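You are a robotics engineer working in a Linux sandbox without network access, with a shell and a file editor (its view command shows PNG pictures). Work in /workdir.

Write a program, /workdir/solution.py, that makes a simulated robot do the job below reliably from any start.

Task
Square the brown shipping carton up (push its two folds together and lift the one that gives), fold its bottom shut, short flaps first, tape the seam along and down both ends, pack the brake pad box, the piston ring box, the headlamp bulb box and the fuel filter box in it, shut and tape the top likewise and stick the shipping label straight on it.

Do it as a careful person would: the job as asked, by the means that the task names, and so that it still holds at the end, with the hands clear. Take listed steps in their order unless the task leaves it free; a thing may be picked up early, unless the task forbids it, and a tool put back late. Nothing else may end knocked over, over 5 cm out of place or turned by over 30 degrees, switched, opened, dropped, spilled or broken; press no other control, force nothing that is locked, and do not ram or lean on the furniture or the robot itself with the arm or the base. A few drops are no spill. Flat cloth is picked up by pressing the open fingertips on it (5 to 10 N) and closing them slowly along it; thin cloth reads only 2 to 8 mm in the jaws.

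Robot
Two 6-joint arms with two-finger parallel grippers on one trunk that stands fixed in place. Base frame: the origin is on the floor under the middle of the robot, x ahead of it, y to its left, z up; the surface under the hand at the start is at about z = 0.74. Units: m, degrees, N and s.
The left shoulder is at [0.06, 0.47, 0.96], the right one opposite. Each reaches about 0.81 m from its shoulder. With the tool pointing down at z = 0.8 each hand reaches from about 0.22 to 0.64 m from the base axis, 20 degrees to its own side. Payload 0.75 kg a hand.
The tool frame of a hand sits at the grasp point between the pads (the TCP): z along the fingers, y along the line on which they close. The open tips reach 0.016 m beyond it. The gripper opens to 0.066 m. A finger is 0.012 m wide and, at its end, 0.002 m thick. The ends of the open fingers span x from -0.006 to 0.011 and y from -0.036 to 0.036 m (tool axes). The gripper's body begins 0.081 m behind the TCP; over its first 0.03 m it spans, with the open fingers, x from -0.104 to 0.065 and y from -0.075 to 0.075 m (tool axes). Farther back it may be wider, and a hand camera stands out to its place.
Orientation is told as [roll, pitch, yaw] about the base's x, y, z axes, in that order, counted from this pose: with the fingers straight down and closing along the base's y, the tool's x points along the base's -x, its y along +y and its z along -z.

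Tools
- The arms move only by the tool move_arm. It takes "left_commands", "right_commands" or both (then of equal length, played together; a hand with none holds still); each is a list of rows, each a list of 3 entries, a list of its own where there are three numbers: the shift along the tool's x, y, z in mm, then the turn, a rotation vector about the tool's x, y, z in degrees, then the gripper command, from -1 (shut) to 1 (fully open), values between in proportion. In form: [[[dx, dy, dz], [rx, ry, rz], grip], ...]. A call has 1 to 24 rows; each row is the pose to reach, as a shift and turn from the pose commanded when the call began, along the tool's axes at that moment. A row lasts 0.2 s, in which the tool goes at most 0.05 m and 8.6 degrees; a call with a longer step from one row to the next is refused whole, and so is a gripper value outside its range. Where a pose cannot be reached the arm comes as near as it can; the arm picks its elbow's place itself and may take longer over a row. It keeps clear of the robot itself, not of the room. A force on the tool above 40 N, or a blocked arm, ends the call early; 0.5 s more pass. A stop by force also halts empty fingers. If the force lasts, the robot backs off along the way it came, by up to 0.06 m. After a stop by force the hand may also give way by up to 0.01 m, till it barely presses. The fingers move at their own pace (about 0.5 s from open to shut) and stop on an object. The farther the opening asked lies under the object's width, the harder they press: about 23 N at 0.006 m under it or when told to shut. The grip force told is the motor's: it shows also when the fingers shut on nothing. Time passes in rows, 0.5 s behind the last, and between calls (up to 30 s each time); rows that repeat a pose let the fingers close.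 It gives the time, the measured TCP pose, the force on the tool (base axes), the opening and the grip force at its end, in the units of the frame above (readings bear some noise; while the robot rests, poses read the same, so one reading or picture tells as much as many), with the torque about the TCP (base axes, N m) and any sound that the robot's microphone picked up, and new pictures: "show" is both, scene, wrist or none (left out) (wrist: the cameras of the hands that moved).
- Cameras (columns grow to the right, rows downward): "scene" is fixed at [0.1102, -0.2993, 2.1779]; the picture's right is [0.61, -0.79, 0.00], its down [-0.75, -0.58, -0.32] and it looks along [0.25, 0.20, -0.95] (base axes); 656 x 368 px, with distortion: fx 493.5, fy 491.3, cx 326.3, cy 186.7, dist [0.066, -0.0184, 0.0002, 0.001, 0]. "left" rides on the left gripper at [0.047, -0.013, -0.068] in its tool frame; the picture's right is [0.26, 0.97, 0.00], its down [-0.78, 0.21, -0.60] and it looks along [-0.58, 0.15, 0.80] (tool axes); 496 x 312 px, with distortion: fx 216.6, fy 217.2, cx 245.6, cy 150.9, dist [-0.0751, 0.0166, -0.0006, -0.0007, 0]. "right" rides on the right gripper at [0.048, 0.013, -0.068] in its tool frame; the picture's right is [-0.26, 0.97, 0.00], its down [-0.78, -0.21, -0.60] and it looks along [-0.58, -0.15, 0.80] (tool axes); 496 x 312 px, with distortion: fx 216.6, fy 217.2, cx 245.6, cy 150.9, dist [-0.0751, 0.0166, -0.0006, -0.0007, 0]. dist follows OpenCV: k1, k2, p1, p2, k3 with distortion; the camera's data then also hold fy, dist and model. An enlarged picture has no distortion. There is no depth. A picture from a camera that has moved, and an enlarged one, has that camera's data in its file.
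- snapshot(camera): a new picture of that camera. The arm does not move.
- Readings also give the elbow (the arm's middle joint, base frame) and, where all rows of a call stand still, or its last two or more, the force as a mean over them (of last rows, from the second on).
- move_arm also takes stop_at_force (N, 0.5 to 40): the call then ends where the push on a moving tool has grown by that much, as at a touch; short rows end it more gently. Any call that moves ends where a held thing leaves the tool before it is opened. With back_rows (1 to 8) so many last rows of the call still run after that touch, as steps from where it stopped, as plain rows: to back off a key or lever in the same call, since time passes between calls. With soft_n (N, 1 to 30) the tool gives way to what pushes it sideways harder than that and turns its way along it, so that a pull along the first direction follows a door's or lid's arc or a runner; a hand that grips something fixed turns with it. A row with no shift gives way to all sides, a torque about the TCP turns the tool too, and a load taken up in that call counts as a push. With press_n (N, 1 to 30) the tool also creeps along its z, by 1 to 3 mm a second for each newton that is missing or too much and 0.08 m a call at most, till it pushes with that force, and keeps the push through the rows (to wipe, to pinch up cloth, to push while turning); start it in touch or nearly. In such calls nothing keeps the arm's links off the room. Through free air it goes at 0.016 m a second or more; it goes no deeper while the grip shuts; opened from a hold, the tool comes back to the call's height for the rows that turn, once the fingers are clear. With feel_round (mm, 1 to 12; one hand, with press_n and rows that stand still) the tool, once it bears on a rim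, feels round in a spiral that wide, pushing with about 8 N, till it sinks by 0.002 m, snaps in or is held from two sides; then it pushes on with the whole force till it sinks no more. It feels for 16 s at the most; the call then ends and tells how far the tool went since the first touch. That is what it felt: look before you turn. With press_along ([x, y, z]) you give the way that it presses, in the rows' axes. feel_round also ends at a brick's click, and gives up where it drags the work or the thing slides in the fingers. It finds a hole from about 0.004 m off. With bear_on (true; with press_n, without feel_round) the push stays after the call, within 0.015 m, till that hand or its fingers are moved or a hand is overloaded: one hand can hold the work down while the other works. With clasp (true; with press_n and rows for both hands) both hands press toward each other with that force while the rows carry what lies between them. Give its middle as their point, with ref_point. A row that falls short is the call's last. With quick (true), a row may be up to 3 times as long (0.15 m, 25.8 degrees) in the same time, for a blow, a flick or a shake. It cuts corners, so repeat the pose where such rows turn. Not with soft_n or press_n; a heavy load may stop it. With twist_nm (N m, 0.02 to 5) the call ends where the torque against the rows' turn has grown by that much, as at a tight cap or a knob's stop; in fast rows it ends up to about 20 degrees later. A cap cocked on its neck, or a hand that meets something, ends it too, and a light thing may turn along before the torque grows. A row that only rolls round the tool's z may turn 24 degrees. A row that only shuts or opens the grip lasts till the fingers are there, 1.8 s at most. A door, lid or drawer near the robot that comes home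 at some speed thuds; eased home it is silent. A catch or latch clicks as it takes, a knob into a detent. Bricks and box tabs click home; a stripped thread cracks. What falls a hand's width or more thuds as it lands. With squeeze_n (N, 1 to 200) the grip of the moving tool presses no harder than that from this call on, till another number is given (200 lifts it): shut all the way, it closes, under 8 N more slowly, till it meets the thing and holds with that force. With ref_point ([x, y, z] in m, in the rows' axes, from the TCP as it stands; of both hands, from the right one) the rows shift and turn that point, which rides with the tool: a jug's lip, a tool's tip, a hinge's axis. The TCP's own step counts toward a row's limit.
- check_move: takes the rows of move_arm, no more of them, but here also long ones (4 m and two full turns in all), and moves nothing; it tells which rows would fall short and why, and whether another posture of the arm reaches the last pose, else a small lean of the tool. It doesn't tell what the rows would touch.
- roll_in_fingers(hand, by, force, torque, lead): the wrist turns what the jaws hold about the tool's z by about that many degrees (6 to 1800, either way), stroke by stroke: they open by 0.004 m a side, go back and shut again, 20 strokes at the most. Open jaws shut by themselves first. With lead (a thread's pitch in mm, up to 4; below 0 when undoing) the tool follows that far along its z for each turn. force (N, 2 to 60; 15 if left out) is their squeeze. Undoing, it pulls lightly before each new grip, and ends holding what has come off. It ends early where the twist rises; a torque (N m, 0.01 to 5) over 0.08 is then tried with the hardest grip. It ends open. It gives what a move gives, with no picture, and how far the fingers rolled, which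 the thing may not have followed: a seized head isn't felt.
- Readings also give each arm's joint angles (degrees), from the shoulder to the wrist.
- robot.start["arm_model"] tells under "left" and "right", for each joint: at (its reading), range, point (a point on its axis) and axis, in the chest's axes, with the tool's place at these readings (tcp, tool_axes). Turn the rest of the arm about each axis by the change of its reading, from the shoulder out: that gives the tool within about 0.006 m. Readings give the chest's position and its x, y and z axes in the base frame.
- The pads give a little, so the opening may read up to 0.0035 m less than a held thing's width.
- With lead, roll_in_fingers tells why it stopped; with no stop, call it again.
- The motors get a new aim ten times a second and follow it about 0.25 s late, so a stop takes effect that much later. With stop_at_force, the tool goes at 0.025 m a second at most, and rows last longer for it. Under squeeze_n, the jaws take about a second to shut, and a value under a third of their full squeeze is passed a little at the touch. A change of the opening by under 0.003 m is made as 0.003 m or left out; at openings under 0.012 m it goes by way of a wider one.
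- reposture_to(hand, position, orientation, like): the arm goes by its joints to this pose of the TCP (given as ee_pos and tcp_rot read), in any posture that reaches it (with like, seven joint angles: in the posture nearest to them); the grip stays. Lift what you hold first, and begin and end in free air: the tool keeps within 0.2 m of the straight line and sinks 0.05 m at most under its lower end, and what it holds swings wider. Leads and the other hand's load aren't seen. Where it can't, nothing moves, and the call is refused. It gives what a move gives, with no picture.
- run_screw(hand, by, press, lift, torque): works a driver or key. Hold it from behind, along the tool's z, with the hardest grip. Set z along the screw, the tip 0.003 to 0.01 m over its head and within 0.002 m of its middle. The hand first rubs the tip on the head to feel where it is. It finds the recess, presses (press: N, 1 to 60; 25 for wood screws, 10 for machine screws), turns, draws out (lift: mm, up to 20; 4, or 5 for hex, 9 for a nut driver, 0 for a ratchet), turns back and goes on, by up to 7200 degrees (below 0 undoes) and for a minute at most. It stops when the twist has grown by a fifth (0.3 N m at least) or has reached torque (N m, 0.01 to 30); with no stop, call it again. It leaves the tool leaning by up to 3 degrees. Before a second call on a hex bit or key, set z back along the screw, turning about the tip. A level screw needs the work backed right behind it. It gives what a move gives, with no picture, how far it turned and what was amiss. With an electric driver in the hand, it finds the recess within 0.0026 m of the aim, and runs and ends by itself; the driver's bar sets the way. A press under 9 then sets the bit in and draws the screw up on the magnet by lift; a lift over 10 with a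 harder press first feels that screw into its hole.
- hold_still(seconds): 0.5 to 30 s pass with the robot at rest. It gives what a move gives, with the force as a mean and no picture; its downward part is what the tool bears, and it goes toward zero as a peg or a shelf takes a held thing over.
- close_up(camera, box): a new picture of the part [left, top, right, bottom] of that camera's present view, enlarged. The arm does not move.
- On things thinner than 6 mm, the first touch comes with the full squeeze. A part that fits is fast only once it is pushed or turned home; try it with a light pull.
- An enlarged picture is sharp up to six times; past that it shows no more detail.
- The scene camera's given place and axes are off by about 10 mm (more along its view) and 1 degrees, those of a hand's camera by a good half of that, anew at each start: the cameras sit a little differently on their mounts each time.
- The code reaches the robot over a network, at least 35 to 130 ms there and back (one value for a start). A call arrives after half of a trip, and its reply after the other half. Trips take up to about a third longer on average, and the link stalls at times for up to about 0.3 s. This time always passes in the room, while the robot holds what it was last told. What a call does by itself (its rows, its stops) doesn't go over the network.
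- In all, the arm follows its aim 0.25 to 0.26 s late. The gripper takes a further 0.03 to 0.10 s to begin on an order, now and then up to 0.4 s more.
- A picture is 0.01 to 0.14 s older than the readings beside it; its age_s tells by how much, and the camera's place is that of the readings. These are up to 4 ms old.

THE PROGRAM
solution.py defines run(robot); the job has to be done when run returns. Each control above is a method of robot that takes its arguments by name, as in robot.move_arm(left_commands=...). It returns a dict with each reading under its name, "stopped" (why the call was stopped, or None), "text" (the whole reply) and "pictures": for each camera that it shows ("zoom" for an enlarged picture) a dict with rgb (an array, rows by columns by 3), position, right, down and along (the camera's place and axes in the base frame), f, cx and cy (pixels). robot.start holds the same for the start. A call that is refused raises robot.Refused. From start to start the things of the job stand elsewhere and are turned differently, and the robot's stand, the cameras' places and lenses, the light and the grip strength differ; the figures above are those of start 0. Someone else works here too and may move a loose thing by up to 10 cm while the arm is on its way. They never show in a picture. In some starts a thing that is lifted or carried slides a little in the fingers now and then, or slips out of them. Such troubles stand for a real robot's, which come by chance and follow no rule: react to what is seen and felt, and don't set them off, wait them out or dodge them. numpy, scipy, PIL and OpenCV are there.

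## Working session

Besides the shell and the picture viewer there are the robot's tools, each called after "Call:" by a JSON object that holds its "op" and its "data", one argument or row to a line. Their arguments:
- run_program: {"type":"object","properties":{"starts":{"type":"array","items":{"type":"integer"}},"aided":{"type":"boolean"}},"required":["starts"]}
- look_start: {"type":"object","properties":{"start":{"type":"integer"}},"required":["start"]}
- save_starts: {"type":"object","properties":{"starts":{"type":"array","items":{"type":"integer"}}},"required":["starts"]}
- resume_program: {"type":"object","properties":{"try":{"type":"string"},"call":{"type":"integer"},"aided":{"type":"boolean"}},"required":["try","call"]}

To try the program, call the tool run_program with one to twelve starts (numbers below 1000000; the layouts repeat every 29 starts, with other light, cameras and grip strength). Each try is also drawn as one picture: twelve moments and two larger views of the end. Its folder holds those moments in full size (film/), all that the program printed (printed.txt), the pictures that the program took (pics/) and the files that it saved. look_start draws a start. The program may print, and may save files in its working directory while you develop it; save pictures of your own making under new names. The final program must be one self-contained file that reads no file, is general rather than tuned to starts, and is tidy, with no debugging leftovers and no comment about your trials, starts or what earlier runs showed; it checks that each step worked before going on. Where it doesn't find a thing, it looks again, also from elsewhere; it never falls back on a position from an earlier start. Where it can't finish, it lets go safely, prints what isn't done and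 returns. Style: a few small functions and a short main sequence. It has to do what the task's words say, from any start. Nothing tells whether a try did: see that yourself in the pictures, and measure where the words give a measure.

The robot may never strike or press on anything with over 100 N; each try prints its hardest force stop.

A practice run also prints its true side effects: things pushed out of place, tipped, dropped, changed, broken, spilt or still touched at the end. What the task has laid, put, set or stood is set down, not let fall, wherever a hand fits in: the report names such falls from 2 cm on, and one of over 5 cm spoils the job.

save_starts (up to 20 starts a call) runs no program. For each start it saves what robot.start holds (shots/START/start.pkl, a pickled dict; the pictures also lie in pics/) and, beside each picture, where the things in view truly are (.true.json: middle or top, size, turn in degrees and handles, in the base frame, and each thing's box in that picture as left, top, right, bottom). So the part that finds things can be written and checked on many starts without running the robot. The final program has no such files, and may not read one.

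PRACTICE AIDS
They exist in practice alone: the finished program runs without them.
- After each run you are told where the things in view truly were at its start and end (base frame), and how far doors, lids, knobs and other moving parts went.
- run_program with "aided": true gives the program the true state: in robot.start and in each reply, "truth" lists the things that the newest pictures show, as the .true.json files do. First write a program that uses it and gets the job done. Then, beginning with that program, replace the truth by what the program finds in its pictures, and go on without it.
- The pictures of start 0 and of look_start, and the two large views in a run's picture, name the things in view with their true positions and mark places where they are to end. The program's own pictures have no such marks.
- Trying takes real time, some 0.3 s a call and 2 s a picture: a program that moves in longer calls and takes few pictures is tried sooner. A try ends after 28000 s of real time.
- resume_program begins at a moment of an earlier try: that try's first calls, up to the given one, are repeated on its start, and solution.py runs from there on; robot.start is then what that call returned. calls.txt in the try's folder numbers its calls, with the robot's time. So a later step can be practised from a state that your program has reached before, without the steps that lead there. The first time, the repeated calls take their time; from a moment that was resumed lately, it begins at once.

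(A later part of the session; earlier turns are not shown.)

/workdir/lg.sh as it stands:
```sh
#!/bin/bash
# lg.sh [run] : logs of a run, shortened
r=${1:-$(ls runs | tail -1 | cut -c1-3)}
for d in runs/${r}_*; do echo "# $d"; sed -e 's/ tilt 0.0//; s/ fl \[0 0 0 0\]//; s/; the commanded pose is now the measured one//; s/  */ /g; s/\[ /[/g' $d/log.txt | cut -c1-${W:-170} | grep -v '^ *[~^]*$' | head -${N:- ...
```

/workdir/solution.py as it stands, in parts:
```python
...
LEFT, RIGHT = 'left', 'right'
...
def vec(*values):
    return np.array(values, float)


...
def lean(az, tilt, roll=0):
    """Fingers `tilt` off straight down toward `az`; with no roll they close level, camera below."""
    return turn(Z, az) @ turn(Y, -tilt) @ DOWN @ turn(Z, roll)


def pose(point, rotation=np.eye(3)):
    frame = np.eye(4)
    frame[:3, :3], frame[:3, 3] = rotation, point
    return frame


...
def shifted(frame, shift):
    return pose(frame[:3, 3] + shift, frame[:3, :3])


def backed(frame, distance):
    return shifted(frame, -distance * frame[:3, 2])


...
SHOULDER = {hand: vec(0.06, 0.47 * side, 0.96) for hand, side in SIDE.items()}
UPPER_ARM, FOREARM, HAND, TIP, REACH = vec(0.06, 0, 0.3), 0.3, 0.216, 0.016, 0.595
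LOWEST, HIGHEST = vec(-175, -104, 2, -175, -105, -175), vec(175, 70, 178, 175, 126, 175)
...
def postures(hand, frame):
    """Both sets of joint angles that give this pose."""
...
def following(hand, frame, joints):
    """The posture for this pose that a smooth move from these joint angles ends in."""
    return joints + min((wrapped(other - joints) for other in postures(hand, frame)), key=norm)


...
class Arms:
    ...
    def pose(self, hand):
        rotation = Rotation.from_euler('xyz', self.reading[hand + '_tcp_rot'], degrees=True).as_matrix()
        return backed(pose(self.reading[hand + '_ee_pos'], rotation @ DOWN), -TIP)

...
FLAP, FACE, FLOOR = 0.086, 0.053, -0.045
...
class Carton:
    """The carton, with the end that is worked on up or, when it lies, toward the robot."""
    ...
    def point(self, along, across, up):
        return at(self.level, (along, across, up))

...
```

Call:
{"op": "resume_program", "data": {
  "try": "095_start17",
  "call": 505,
  "aided": true
}}

```text
start 17: the program ran to its end; ended at 786 s after 121 calls; force stops 0; side effects: none; picture: runs/097_start17/film.png
truly, at the start (base frame, m): brake pad box middle [0.406, -0.43, 0.764], turned 56.0 degrees; brown shipping carton inside top [0.426, 0.155, 0.828], turned -94.0 degrees; piston ring box middle [0.492, -0.48, 0.76], turned 63.0 degrees; headlamp bulb box middle [0.481, -0.3, 0.769], turned 61.0 degrees; fuel filter box middle [0.568, -0.35, 0.768], turned 58.0 degrees; shipping label middle [0.539, 0.524, 0.824], turned -90.0 degrees; brown shipping carton back bottom flap middle [0.364, -0.011, 0.752], turned to 0.0 degrees (shut 90.0, open 0.0); brown shipping carton front bottom flap middle [0.377, 0.159, 0.742], turned to 0.0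 degrees (shut 90.0, open 0.0); brown shipping carton left bottom flap middle [0.383, 0.193, 0.749], turned to 0.0 degrees (shut 90.0, open 0.0); brown shipping carton back wall middle [0.458, -0.018, 0.752], turned to 178.0 degrees (shut 90.0, open 0.0); brown shipping carton left wall middle [0.473, 0.187, 0.749], turned to 2.0 degrees (shut 90.0, open 0.0); brown shipping carton back top flap middle [0.551, -0.024, 0.752], turned to 0.0 degrees (shut 90.0, open 0.0); spares board middle [0.492, -0.381, 0.75], turned -30.0 degrees; brown shipping carton left top flap middle [0.562, 0.18, 0.749], turned to 0.0 degrees (shut 90.0, open 0.0); brown shipping carton front top flap middle [0.564, 0.145, 0.742], turned to 0.0 degrees (shut 90.0, open 0.0)
truly, at the end (base frame, m): brown shipping carton middle [0.446, -0.04, 0.792], turned -140.0 degrees; brake pad box middle [0.427, -0.019, 0.762], turned -141.0 degrees; piston ring box middle [0.355, 0.072, 0.757], turned -140.0 degrees; headlamp bulb box middle [0.388, 0.026, 0.767], turned 39.0 degrees; fuel filter box middle [0.385, 0.026, 0.806], turned 130.0 degrees; shipping label middle [0.539, 0.524, 0.824], turned -90.0 degrees; brown shipping carton front top flap middle [0.418, -0.007, 0.843], turned to 90.3 degrees (shut 90.0, open 0.0); brown shipping carton right top flap middle [0.326, -0.024, 0.839], turned to 90.2 degrees (shut 90.0, open 0.0); brown shipping carton back top flap middle [0.358, 0.056, 0.843], turned to 90.1 degrees (shut 90.0, open 0.0); red tape gun middle [0.483, 0.379, 0.778], turned -2.0 degrees; brown shipping carton right wall middle [0.294, -0.053, 0.792], turned to 87.7 degrees (shut 90.0, open 0.0); brown shipping carton left top flap middle [0.449, 0.074, 0.839], turned to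 90.6 degrees (shut 90.0, open 0.0); brown shipping carton right bottom flap middle [0.326, -0.024, 0.745], turned to 89.8 degrees (shut 90.0, open 0.0); tape board middle [0.479, 0.442, 0.75], turned -90.0 degrees; brown shipping carton back wall middle [0.33, 0.09, 0.792], turned to 92.3 degrees (shut 90.0, open 0.0); brown shipping carton left wall middle [0.482, 0.103, 0.792], turned to 87.7 degrees (shut 90.0, open 0.0)
truly, parts that move: brown shipping carton back bottom flap turns from 90 (shut) to 0 (open) degrees: 0 at the start, 0 to 90 on the way, 90 at the end; brown shipping carton front bottom flap turns from 90 (shut) to 0 (open) degrees: 0 at the start, 0 to 90 on the way, 90 at the end; brown shipping carton left bottom flap turns from 90 (shut) to 0 (open) degrees: 0 at the start, 0 to 89.8 on the way, 89.8 at the end; brown shipping carton back wall turns from 90 (shut) to 0 (open) degrees: 178 at the start, 91.9 to 178 on the way, 92.3 at the end; brown shipping carton left wall turns from 90 (shut) to 0 (open) degrees: 2 at the start, 2 to 88.1 on the way, 87.7 at the end; brown shipping carton back top flap turns from 90 (shut) to 0 (open) degrees: 0 at the start, -22.5 to 90.3 on the way, 90.1 at the end; brown shipping carton left top flap turns from 90 (shut) to 0 (open) degrees: 0 at the start, 0 to 150.8 on the way, 90.6 at the end; brown shipping carton front top flap turns from 90 (shut) to 0 (open) degrees: 0 at the start, -23.9 to 90.3 on the way, 90.3 at the end
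```

```bash
cd /workdir; N=60 W=150 ./lg.sh
```

```text
# runs/097_start17
== 13 fold_short_flaps call 506 t=598.6
507 look (0.387,0.025) az 40 sh 92 based fl [1 0 -24 -22] pad [2 -59 -31] y0 ring [6 58 -36] y0 t3 bulb [0 1 -26] y0 filter [0 3 13] y-89
 509 L [19 157 264] F[0 -2 0] g42 R [32 -249 167] F[3 0 1] g42 (0.387,0.025) az 40 sh 92 based fl [1 0 -24 -22] pad [2 -59 -31] y0 ring [6 58 -36] y0 
 516 reached L [120 8 159] F[0 -1 -2] g42 R [-121 7 160] F[1 0 2] g42 
 519 reached L [120 8 114] F[3 -8 2] g42 R [-121 8 117] F[0 0 3] g42 
 521 L [103 9 106] F[4 -15 1] g42 R [-107 8 114] F[-5 -3 -1] g42 
 523 L [95 8 109] F[5 -15 0] g43 R [-91 9 113] F[-10 -4 2] g43 (0.388,0.027) az 40 sh 92 based fl [12 5 -24 -22] pad [2 -60 -31] y0 ring [7 57 -36] y0
 525 L [86 8 108] F[7 -14 -1] g43 R [-75 10 108] F[-10 -3 3] g43 (0.388,0.027) az 39 sh 92 based fl [28 13 -24 -22] pad [2 -59 -31] y1 ring [6 58 -36]
 527 L [67 7 101] F[8 -13 2] g43 R [-59 11 99] F[-7 -1 2] g43 (0.388,0.027) az 39 sh 92 based fl [46 34 -24 -22] 
 529 L [47 7 88] F[8 -12 2] g41 R [-47 11 90] F[-2 1 4] g40 (0.388,0.027) az 40 sh 92 based fl [60 58 -24 -22] pad [2 -60 -31] y0 ring [7 57 -36] y0 t
 531 L [39 7 79] F[4 -3 3] g32 R [-39 11 73] F[0 3 4] g32 (0.387,0.024) az 40 sh 92 based fl [75 68 -24 -22] pad [2 -59 -31] y0 ring [7 58 -36] y0 t3 
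 533 L [33 6 58] F[0 5 4] g24 R [-43 6 50] F[4 3 4] g24 (0.387,0.023) az 40 sh 92 based fl [93 84 -24 -22] pad [1 -59 -31] y0 ring [6 57 -37] y0 t3 bu
 535 L [34 7 37] F[-1 -2 4] g24 R [-47 5 33] F[3 2 4] g23 (0.387,0.023) az 40 sh 92 based fl [108 101 -24 -22] pad [1 -59 -31] y0 ring [6 57 -36] y0 t
 537 L [50 8 16] F[-2 -2 4] g24 R [-60 3 12] F[-3 -2 1] g23 (0.387,0.023) az 40 sh 92 based fl [130 123 -24 -22] pad [2 -59 -31] y0 ring [6 57 -36] y0
 539 L [65 8 0] F[-3 -2 2] g24 R [-69 3 0] F[-5 -3 2] g24 (0.387,0.023) az 40 sh 92 based fl [143 143 -24 -22] 
 541 L [69 8 -3] F[-8 11 11] g22 R [-74 3 -3] F[6 0 5] g22 (0.387,0.023) az 40 sh 92 based fl [148 147 -24 -22] pad [2 -59 -31] y0 ring [6 57 -37] y0 
 543 L [70 7 -5] F[-13 14 14] g22 (0.387,0.023) az 40 sh 92 based fl [148 150 -24 -22] pad [2 -58 -31] y0 ring [6 58 -37] y0 t3 bulb [1 1 -26] y-1 fil
 545 (0.387,0.023) az 39 sh 92 based fl [148 151 -24 -22] pad [2 -59 -31] y0 ring [6 57 -37] y0 t3 bulb [1 1 -26] y0 filter [-1 3 13] y-89 
 547 L [49 9 167] F[-1 6 -3] g24 R [-50 7 151] F[1 0 -4] g24 (0.386,0.023) az 40 sh 92 based fl [89 90 -24 -22] pad [2 -59 -31] y0 ring [6 57 -36] y0 
550 look (0.386,0.023) az 40 sh 92 based fl [89 90 -24 -22] pad [2 -59 -31] y0 ring [6 57 -36] y0 t3 bulb [1 1 -26] y0 filter [-1 2 13] y-90
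== 14 fold_long_flaps call 550 t=640.0
551 look (0.386,0.023) az 40 sh 92 based fl [89 90 -24 -22] pad [2 -59 -31] y0 ring [6 57 -36] y0 t3 bulb [1 1 -26] y0 filter [-1 2 13] y-90
575 look (0.387,0.023) az 40 sh 92 based pad [2 -59 -31] y0 ring [6 58 -36] y0 t3 bulb [1 1 -26] y0 filter [-1 3 13] y-89
== 15 take_gun call 575 t=679.2
== 16 tape_seam call 594 t=717.0
== 17 put_gun_back call 618 t=769.2
== end call 626 t 785.6
```

```bash
cd /workdir; cat > k3.py <<'E'
exec(open('/workdir/solution.py').read())
import builtins; P=builtins.print
cases=((dict(x=.39,y=.023,az=41.4),(.555,.522)),(dict(x=.39,y=-.039,az=38),(.5,.36)),(dict(x=.435,y=.063,az=47.6),(.6,.524)),(dict(x=.39,y=.047,az=43),(.476,.574)))
for roll in (90,-90):
 for flip in (0,-180):
  for tilt in (55,45):
    for place,L in cases:
        c=Carton(**place,based=True); s=1 if flip==0 else -1
        a=pose(vec(L[0]-.045,L[1],.822),lean(0,68,roll)); b=pose(c.point(-.05*s,.036,FACE+.004),lean(c.az+flip,tilt,roll))
        path=[shifted(a,-.04*X),a,shifted(a,.15*Z)]+[pose(a[:3,3]+(b[:3,3]-a[:3,3])*u+.15*Z,lean((c.az+flip)*u,68+(tilt-68)*u,roll)) for u in np.linspace(0,1,12)]+[b,backed(b,.05)]
        out=[]
        for q in postures(LEFT,path[0]):
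            qs=[]
            for f in path: q=following(LEFT,f,q); qs.append(q)
            qs=np.array(qs); out.append(f'room {min((qs-LOWEST).min(),(HIGHEST-qs).min()):.0f} min5 {abs(qs[:,4]).min():.0f} end {qs[-2,3:].round()}')
        P(roll,flip,tilt,'span %.3f'%max(norm(backed(f,HAND)[:3,3]-SHOULDER[LEFT]) for f in path),[o for o in out if not o.startswith('room -')] or 'no')
E
python3 k3.py
```

```text
90 0 55 span 0.609 no
90 0 55 span 0.654 no
90 0 55 span 0.607 no
90 0 55 span 0.592 no
90 0 45 span 0.607 no
90 0 45 span 0.652 no
90 0 45 span 0.605 no
90 0 45 span 0.590 no
90 -180 55 span 0.572 ['room 8 min5 24 end [ 51.  91. 150.]', 'room 1 min5 24 end [-129.  -91.  -30.]']
90 -180 55 span 0.616 no
90 -180 55 span 0.570 ['room 8 min5 22 end [ 51.  90. 149.]', 'room 1 min5 22 end [-129.  -90.  -31.]']
90 -180 55 span 0.555 ['room 12 min5 35 end [ 50.  89. 146.]', 'room 3 min5 35 end [-130.  -89.  -34.]']
90 -180 45 span 0.574 ['room 6 min5 24 end [ 43.  85. 153.]', 'room 3 min5 24 end [-137.  -85.  -27.]']
90 -180 45 span 0.618 no
90 -180 45 span 0.572 ['room 7 min5 22 end [ 43.  85. 152.]', 'room 3 min5 22 end [-137.  -85.  -28.]']
90 -180 45 span 0.557 ['room 10 min5 35 end [ 43.  83. 150.]', 'room 5 min5 35 end [-137.  -83.  -30.]']
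-90 0 55 span 0.609 no
-90 0 55 span 0.654 no
-90 0 55 span 0.607 no
-90 0 55 span 0.592 no
-90 0 45 span 0.607 no
-90 0 45 span 0.652 no
-90 0 45 span 0.605 no
-90 0 45 span 0.590 no
-90 -180 55 span 0.572 ['room 8 min5 24 end [ 51.  91. -30.]', 'room 1 min5 24 end [-129.  -91.  150.]']
-90 -180 55 span 0.616 no
-90 -180 55 span 0.570 ['room 8 min5 22 end [ 51.  90. -31.]', 'room 1 min5 22 end [-129.  -90.  149.]']
-90 -180 55 span 0.555 ['room 21 min5 35 end [ 50.  89. -34.]', 'room 3 min5 35 end [-130.  -89.  146.]']
-90 -180 45 span 0.574 ['room 8 min5 24 end [ 43.  85. -27.]', 'room 3 min5 24 end [-137.  -85.  153.]']
-90 -180 45 span 0.618 no
-90 -180 45 span 0.572 ['room 8 min5 22 end [ 43.  85. -28.]', 'room 3 min5 22 end [-137.  -85.  152.]']
-90 -180 45 span 0.557 ['room 21 min5 35 end [ 43.  83. -30.]', 'room 5 min5 35 end [-137.  -83.  150.]']
```

```bash
cd /workdir; ls; wc -l src/*.py
```

```text
__pycache__
b.py
br.py
dry.py
dry2.py
dryhooks.py
e1.py
e10.py
e11.py
e12.py
e13.py
e14.py
e15.py
e16.py
e17.py
e18.py
e19.py
e2.py
e20.py
e21.py
e3.py
e4.py
e5.py
e6.py
e7.py
e8.py
e9.py
k1.py
k2.py
k3.py
lay.py
lg.sh
lib.py
mk.sh
mont.py
pics
rect.py
rooms.py
runs
shots
solution.py
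src
start0
v
x1.py
x2.py
x3.py
x4.py
x5.py
x6.py
x7.py
x8.py
  355 src/core.py
  166 src/dev.py
  534 src/job.py
   65 src/things.py
 1120 total
```

```bash
cd /workdir; cat src/core.py
```

```text
"""Squares up a shipping carton, tapes its bottom, packs it, tapes its top and labels it.

Lengths are in metres, angles in degrees and poses are 4 x 4 matrices in the base frame.
A hand's pose is that of the point between its fingertips.
"""
from contextlib import suppress
from dataclasses import dataclass, replace
from itertools import cycle, groupby, product

import cv2
import numpy as np
from numpy.linalg import inv, norm
from scipy.spatial.transform import Rotation

X, Y, Z = np.eye(3)
LEFT, RIGHT = 'left', 'right'
SIDE = {LEFT: 1, RIGHT: -1}
SHUT, OPEN = -1.0, 1.0
TABLE = 0.74
DOWN = np.diag([-1.0, 1.0, -1.0])


class Trouble(Exception):
    """A step did not go as it should."""


# ---------------------------------------------------------------- geometry

def vec(*values):
    return np.array(values, float)


def unit(v):
    return v / norm(v)


def heading(az):
    return vec(np.cos(np.radians(az)), np.sin(np.radians(az)), 0)


def azimuth(v):
    return np.degrees(np.arctan2(v[1], v[0]))


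def wrapped(angle, period=360):
    return (angle + period / 2) % period - period / 2


def turn(axis, angle):
    return cv2.Rodrigues(unit(axis) * np.radians(angle))[0]


def turn_vector(rotation):
    return Rotation.from_matrix(rotation).as_rotvec(degrees=True)


def lean(az, tilt, roll=0):
    """Fingers `tilt` off straight down toward `az`; with no roll they close level, camera below."""
    return turn(Z, az) @ turn(Y, -tilt) @ DOWN @ turn(Z, roll)


def pose(point, rotation=np.eye(3)):
    frame = np.eye(4)
    frame[:3, :3], frame[:3, 3] = rotation, point
    return frame


def at(frame, points):
    return np.asarray(points, float) @ frame[:3, :3].T + frame[:3, 3]


def shifted(frame, shift):
    return pose(frame[:3, 3] + shift, frame[:3, :3])


def backed(frame, distance):
    return shifted(frame, -distance * frame[:3, 2])


def turned(frame, pivot, axis, angle):
    return pose(pivot, turn(axis, angle)) @ shifted(frame, -pivot)


def blend(a, b, share):
    rotation = cv2.Rodrigues(np.radians(turn_vector(a[:3, :3].T @ b[:3, :3])) * share)[0]
    return pose(a[:3, 3] + share * (b[:3, 3] - a[:3, 3]), a[:3, :3] @ rotation)


def apart(a, b):
    return norm(a[:3, 3] - b[:3, 3]), norm(turn_vector(a[:3, :3].T @ b[:3, :3]))


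def sweep(first, last, step=10):
    return np.linspace(first, last, int(abs(last - first) / step) + 2)


def box_distance(points, frame, half):
    beyond = np.abs(at(inv(frame), points)) - half
    return norm(np.maximum(beyond, 0), axis=-1) + np.minimum(beyond.max(-1), 0)


# ---------------------------------------------------------------- the arms

SHOULDER = {hand: vec(0.06, 0.47 * side, 0.96) for hand, side in SIDE.items()}
UPPER_ARM, FOREARM, HAND, TIP, REACH = vec(0.06, 0, 0.3), 0.3, 0.216, 0.016, 0.595
LOWEST, HIGHEST = vec(-175, -104, 2, -175, -105, -175), vec(175, 70, 178, 175, 126, 175)
STIFFNESS = vec(80, 210, 210, 25, 80, 8)  # N m per radian
SAG, MOST_GIVE = 0.006, 0.062
HAND_BALLS = np.array([(0, y, z, r) for y, z, r in ((0, -0.16, 0.04), (0, -0.216, 0.04))]
                      + [(0, s * y, z, r) for s in (-1, 1) for y, z, r in
                         ((0.03, -0.008, 0.008), (0.03, -0.055, 0.02), (0.055, -0.118, 0.028))]
                      + [(-0.08, 0, -0.115, 0.028), (0.04, 0, -0.115, 0.028)])


def joint_frames(hand, joints):
    """Each joint's axis and a point on it, and the hand's pose."""
    roll = -SIDE[hand] * Z
    point, rotation, axes, points = SHOULDER[hand], np.eye(3), [], []
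    links = (0 * Z, UPPER_ARM, FOREARM * Z, 0 * Z, 0 * Z, HAND * Z)
    for angle, axis, link in zip(joints, (roll, Y, Y, roll, Y, roll), links):
        axes.append(rotation @ axis)
        points.append(point)
        rotation = rotation @ turn(axis, angle)
        point = point + rotation @ link
    return np.array(axes), np.array(points), pose(point, rotation)


def arm_balls(hand, joints):
    """Centres and radii of balls that fill the arm."""
    _, points, frame = joint_frames(hand, joints)
    links = np.vstack([np.linspace(points[k], points[k + 1], 6) for k in (1, 2)])
    return np.vstack([links, at(frame, HAND_BALLS[:, :3])]), np.r_[[0.045] * len(links), HAND_BALLS[:, 3]]


def postures(hand, frame):
    """Both sets of joint angles that give this pose."""
    side, upper = SIDE[hand], norm(UPPER_ARM)
    wrist = frame[:3, 3] - HAND * frame[:3, 2] - SHOULDER[hand]
    span = min(norm(wrist), upper + FOREARM - 1e-6)
    rise = np.arctan2(norm(wrist[:2]), wrist[2]) - np.arccos((upper ** 2 + span ** 2 - FOREARM ** 2) / (2 * upper * span))
    bend = np.arccos((span ** 2 - upper ** 2 - FOREARM ** 2) / (2 * upper * FOREARM))
    crank = np.arctan2(UPPER_ARM[0], UPPER_ARM[2])
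    arm = vec(-side * azimuth(wrist), np.degrees(rise - crank), np.degrees(bend + crank))
    rest = (turn(Z, azimuth(wrist)) @ turn(Y, arm[1] + arm[2])).T @ frame[:3, :3]
    first, last = -side * azimuth(rest[:, 2]), -side * azimuth(rest[2] * vec(-1, 1, 1))
    pitch = np.degrees(np.arccos(np.clip(rest[2, 2], -1, 1)))
    return np.r_[arm, first, pitch, last], np.r_[arm, wrapped(first + 180), -pitch, wrapped(last + 180)]


def following(hand, frame, joints):
    """The posture for this pose that a smooth move from these joint angles ends in."""
    return joints + min((wrapped(other - joints) for other in postures(hand, frame)), key=norm)


def joint_room(hand, path, joints):
    """How far the joints stay from their limits along a path begun in this posture."""
    room = np.inf
    for a, b in zip(path[:1] + path, path):
        for share in np.linspace(0, 1, int(apart(a, b)[1] / 15) + 2)[1:]:
            joints = following(hand, blend(a, b, share), joints)
            room = min(room, *(joints - LOWEST), *(HIGHEST - joints))
    return room


def within_reach(hand, frame, pivot=None):
    """The pose, leant toward the shoulder about the fingertips or a pivot as far as the arm's length and swing call for."""
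    pivot = frame[:3, 3] if pivot is None else pivot
    axis, best, least = np.cross(SHOULDER[hand] - pivot, pivot - backed(frame, HAND)[:3, 3]), frame, np.inf
    for angle in range(60):
        leant = turned(frame, pivot, axis, angle)
        stretch = norm(backed(leant, HAND)[:3, 3] - SHOULDER[hand]) - REACH
        excess = 1000 * max(stretch, 0) + max(postures(hand, leant)[0][1] + 4 - HIGHEST[1], 0)
        if excess >= least:
            break
        best, least = leant, excess
    return best


def raised(joints, angle):
    """The posture lifted at the shoulder, but not so far that the wrist comes over it."""
    wrist = turn(Y, joints[1]) @ (UPPER_ARM + turn(Y, joints[2]) @ Z * FOREARM)
    return joints - vec(0, np.clip(np.degrees(np.arctan2(wrist[0], wrist[2])) - 25, 0, angle), 0, 0, 0, 0)


def between(route):
    """Postures a few degrees apart along a way through these."""
    return route[:1] + [joints for a, b in zip(route, route[1:])
                        for joints in np.linspace(a, b, int(np.ceil(np.abs(b - a).max() / 6)) + 1)[1:]]


def opened(width):
    """The gripper command for this opening."""
    return min(OPEN, width / 0.033 - 1)


class Arms:
    """Moves the hands along paths of poses and keeps track of what they were told."""

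    def __init__(self, robot):
        self.robot, self.reading, self.heard = robot, robot.start, ''
        self.grips = {hand: OPEN for hand in SIDE}
        self.aim = {hand: self.pose(hand) for hand in SIDE}
        self.lag = {hand: SAG * Z for hand in SIDE}
        self.obstacles = {}

    def pose(self, hand):
        rotation = Rotation.from_euler('xyz', self.reading[hand + '_tcp_rot'], degrees=True).as_matrix()
        return backed(pose(self.reading[hand + '_ee_pos'], rotation @ DOWN), -TIP)

    def joints(self, hand):
        return np.delete(self.reading[hand + '_joint angles'], 2).astype(float)

    def opening(self, hand):
        return self.reading[hand + '_finger_gap']

    def goal(self, hand):
        return shifted(self.aim[hand], -self.lag[hand])

    def call(self, name, hands, **arguments):
        self.reading = getattr(self.robot, name)(**arguments)
        self.heard += ' '.join(line for line in self.reading['text'].splitlines() if line.startswith('heard'))
        if self.reading['stopped']:
            self.aim.update({hand: self.pose(hand) for hand in hands})
            raise Trouble(self.reading['stopped'])

    def play(self, rows, **options):
        """Sends one pose for each row and hand."""
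        for first in range(0, len(next(iter(rows.values()))), 24):
            commands = {}
            for hand, frames in rows.items():
                start = inv(backed(self.aim[hand], TIP))
                steps = [start @ backed(frame, TIP) for frame in frames[first:first + 24]]
                commands[hand + '_commands'] = [
                    [(1000 * step[:3, 3]).tolist(), turn_vector(step[:3, :3]).tolist(), self.grips[hand]] for step in steps]
                self.aim[hand] = frames[first:first + 24][-1]
            self.call('move_arm', rows, **commands, **options)

    def move(self, paths, speed=0.15, spin=35):
        """Follows a pose or a list of poses for each hand named; two lists go in step."""
        paths = {hand: [self.aim[hand]] + [within_reach(hand, shifted(frame, self.lag[hand]))
                                           for frame in np.reshape(path, (-1, 4, 4))] for hand, path in paths.items()}
        rows = {hand: [] for hand in paths}
        for k in range(1, len(next(iter(paths.values())))):
            seconds = max(max(np.divide(apart(path[k - 1], path[k]), (speed, spin))) for path in paths.values())
            count = max(1, int(np.ceil(seconds / 0.2)))
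            for hand, path in paths.items():
                rows[hand] += [blend(path[k - 1], path[k], (row + 1) / count) for row in range(count)]
        self.play(rows)

    def relax(self, hands=SIDE):
        self.lag.update({hand: SAG * Z for hand in hands})

    def shift(self, shifts, speed=0.15):
        """Moves from where the hands are, whatever they were pressing toward."""
        self.relax(shifts)
        self.move({hand: [self.pose(hand), shifted(self.pose(hand), shift)] for hand, shift in shifts.items()}, speed)

    def reach(self, paths, speed=0.12, tolerance=0.002):
        """Moves through free air and then makes up for the sag and friction of the joints."""
        self.move(paths, speed)
        goals = {hand: self.goal(hand) for hand in paths}
        for _ in range(3):
            errors = {hand: goal[:3, 3] - self.pose(hand)[:3, 3] for hand, goal in goals.items()}
            errors = {hand: error for hand, error in errors.items() if norm(error) > tolerance}
            if not errors:
                break
            for hand, error in errors.items():
                self.lag[hand] = np.clip(self.lag[hand] + 0.8 * error, (-0.015, -0.015, -0.001), (0.015, 0.015, 0.025))
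            self.move({hand: goals[hand] for hand in errors})

    def track(self, frames, pushes=None):
        """Moves on under load and makes up in the next move for what the hands fell short by, except along a push."""
        pushes = pushes or {hand: 0 * Z for hand in frames}
        self.move({hand: self.pushing(hand, frame, pushes[hand]) for hand, frame in frames.items()}, 0.08, 25)
        for hand, frame in frames.items():
            error, way = frame[:3, 3] - self.pose(hand)[:3, 3], pushes[hand] / (norm(pushes[hand]) + 1e-9)
            self.lag[hand] = np.clip(self.lag[hand] + 0.6 * (error - error @ way * way), -0.035, 0.035)

    def touch(self, frames):
        """Sets fingertips down on what lies at these poses and gives the heights at which they came to rest."""
        for hand in frames:
            self.lag[hand][2] = SAG
        self.move({hand: self.pushing(hand, frame, -7 * Z) for hand, frame in frames.items()}, 0.03)
        return {hand: self.pose(hand)[2, 3] for hand in frames}

    def wait(self, seconds):
        self.play({hand: [self.aim[hand]] * round(seconds / 0.2) for hand in SIDE})

    def withdraw(self):
        """Draws both hands back from whatever they were at, and up."""
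        self.relax()
        for hand in SIDE:
            frame = self.pose(hand)
            rise = np.clip(TABLE + 0.33 - frame[2, 3], 0, 0.12)
            for way in (backed(frame, rise / 2), shifted(backed(frame, rise / 2), rise * Z)):
                with suppress(Trouble):
                    self.move({hand: way}, 0.08)

    def pushing(self, hand, frame, force):
        """The pose to aim for so that the soft joints push with this force at `frame`."""
        axes, points, _ = joint_frames(hand, following(hand, frame, self.joints(hand)))
        levers = np.cross(axes, frame[:3, 3] - points)
        give = levers @ force / STIFFNESS
        give *= min(1, MOST_GIVE / (norm(give @ levers) + 1e-9))
        return pose(frame[:3, 3] + give @ levers, cv2.Rodrigues(give @ axes)[0] @ frame[:3, :3])

    def grip(self, grips, rows=3, **options):
        self.grips.update({hand: float(grip) for hand, grip in grips.items()})
        self.play({hand: [self.aim[hand]] * rows for hand in grips}, **options)

    def clearance(self, hand, route):
        """The least room between the arm and its surroundings on a way through these postures."""
        centres, radii = (np.concatenate(part) for part in zip(*(arm_balls(hand, joints) for joints in between(route))))
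        other = LEFT if hand == RIGHT else RIGHT
        others, other_radii = arm_balls(other, self.joints(other))
        room = [box_distance(centres, *box) for box in self.obstacles.values()]
        room.append((norm(centres[:, None] - others, axis=-1) - other_radii).min(1))
        return (np.min(room, axis=0) - radii).min()

    def reposture(self, hand, joints):
        frame = joint_frames(hand, joints)[2]
        angles = Rotation.from_matrix(frame[:3, :3] @ DOWN).as_euler('xyz', degrees=True)
        try:
            self.call('reposture_to', [hand], hand=hand, position=backed(frame, TIP)[:3, 3].tolist(),
                      orientation=angles.tolist(), like=np.insert(joints, 2, 0).tolist())
        except self.robot.Refused as refusal:
            raise Trouble(str(refusal))
        self.aim[hand] = frame

    def swing(self, hand, goal):
        """Goes by the joints to a posture, lifting the arm over what lies between."""
        start = self.joints(hand)
        if np.allclose(start, goal):
            return
        enough = min(0.04, self.clearance(hand, [start]), self.clearance(hand, [goal])) - 0.004
        best, room = None, -np.inf
        for up, down in sorted(product((0, 12, 25, 40, 60), repeat=2), key=sum):
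            route = [start, raised(start, up), raised(goal, down), goal]
            if room < enough and (found := self.clearance(hand, route)) > room:
                best, room = route, found
        self.relax([hand])
        # Rows cannot steer the wrist where it is straight, so that stretch is left to the joints.
        for straight, stretch in groupby(between(best)[1:], key=lambda joints: abs(joints[4]) < 15):
            stretch = list(stretch)
            if straight:
                for joints in stretch[::-6][::-1]:
                    self.reposture(hand, joints)
            else:
                self.move({hand: [joint_frames(hand, joints)[2] for joints in stretch]}, 0.24, 42)

    def travel(self, hand, *path):
        """Goes to the start of a path, in the posture from which all of it can be followed."""
        path = [within_reach(hand, frame) for frame in path]
        self.swing(hand, max(postures(hand, path[0]), key=lambda joints: min(joint_room(hand, path, joints), 12)
                             - 0.01 * norm(joints - self.joints(hand))))
```

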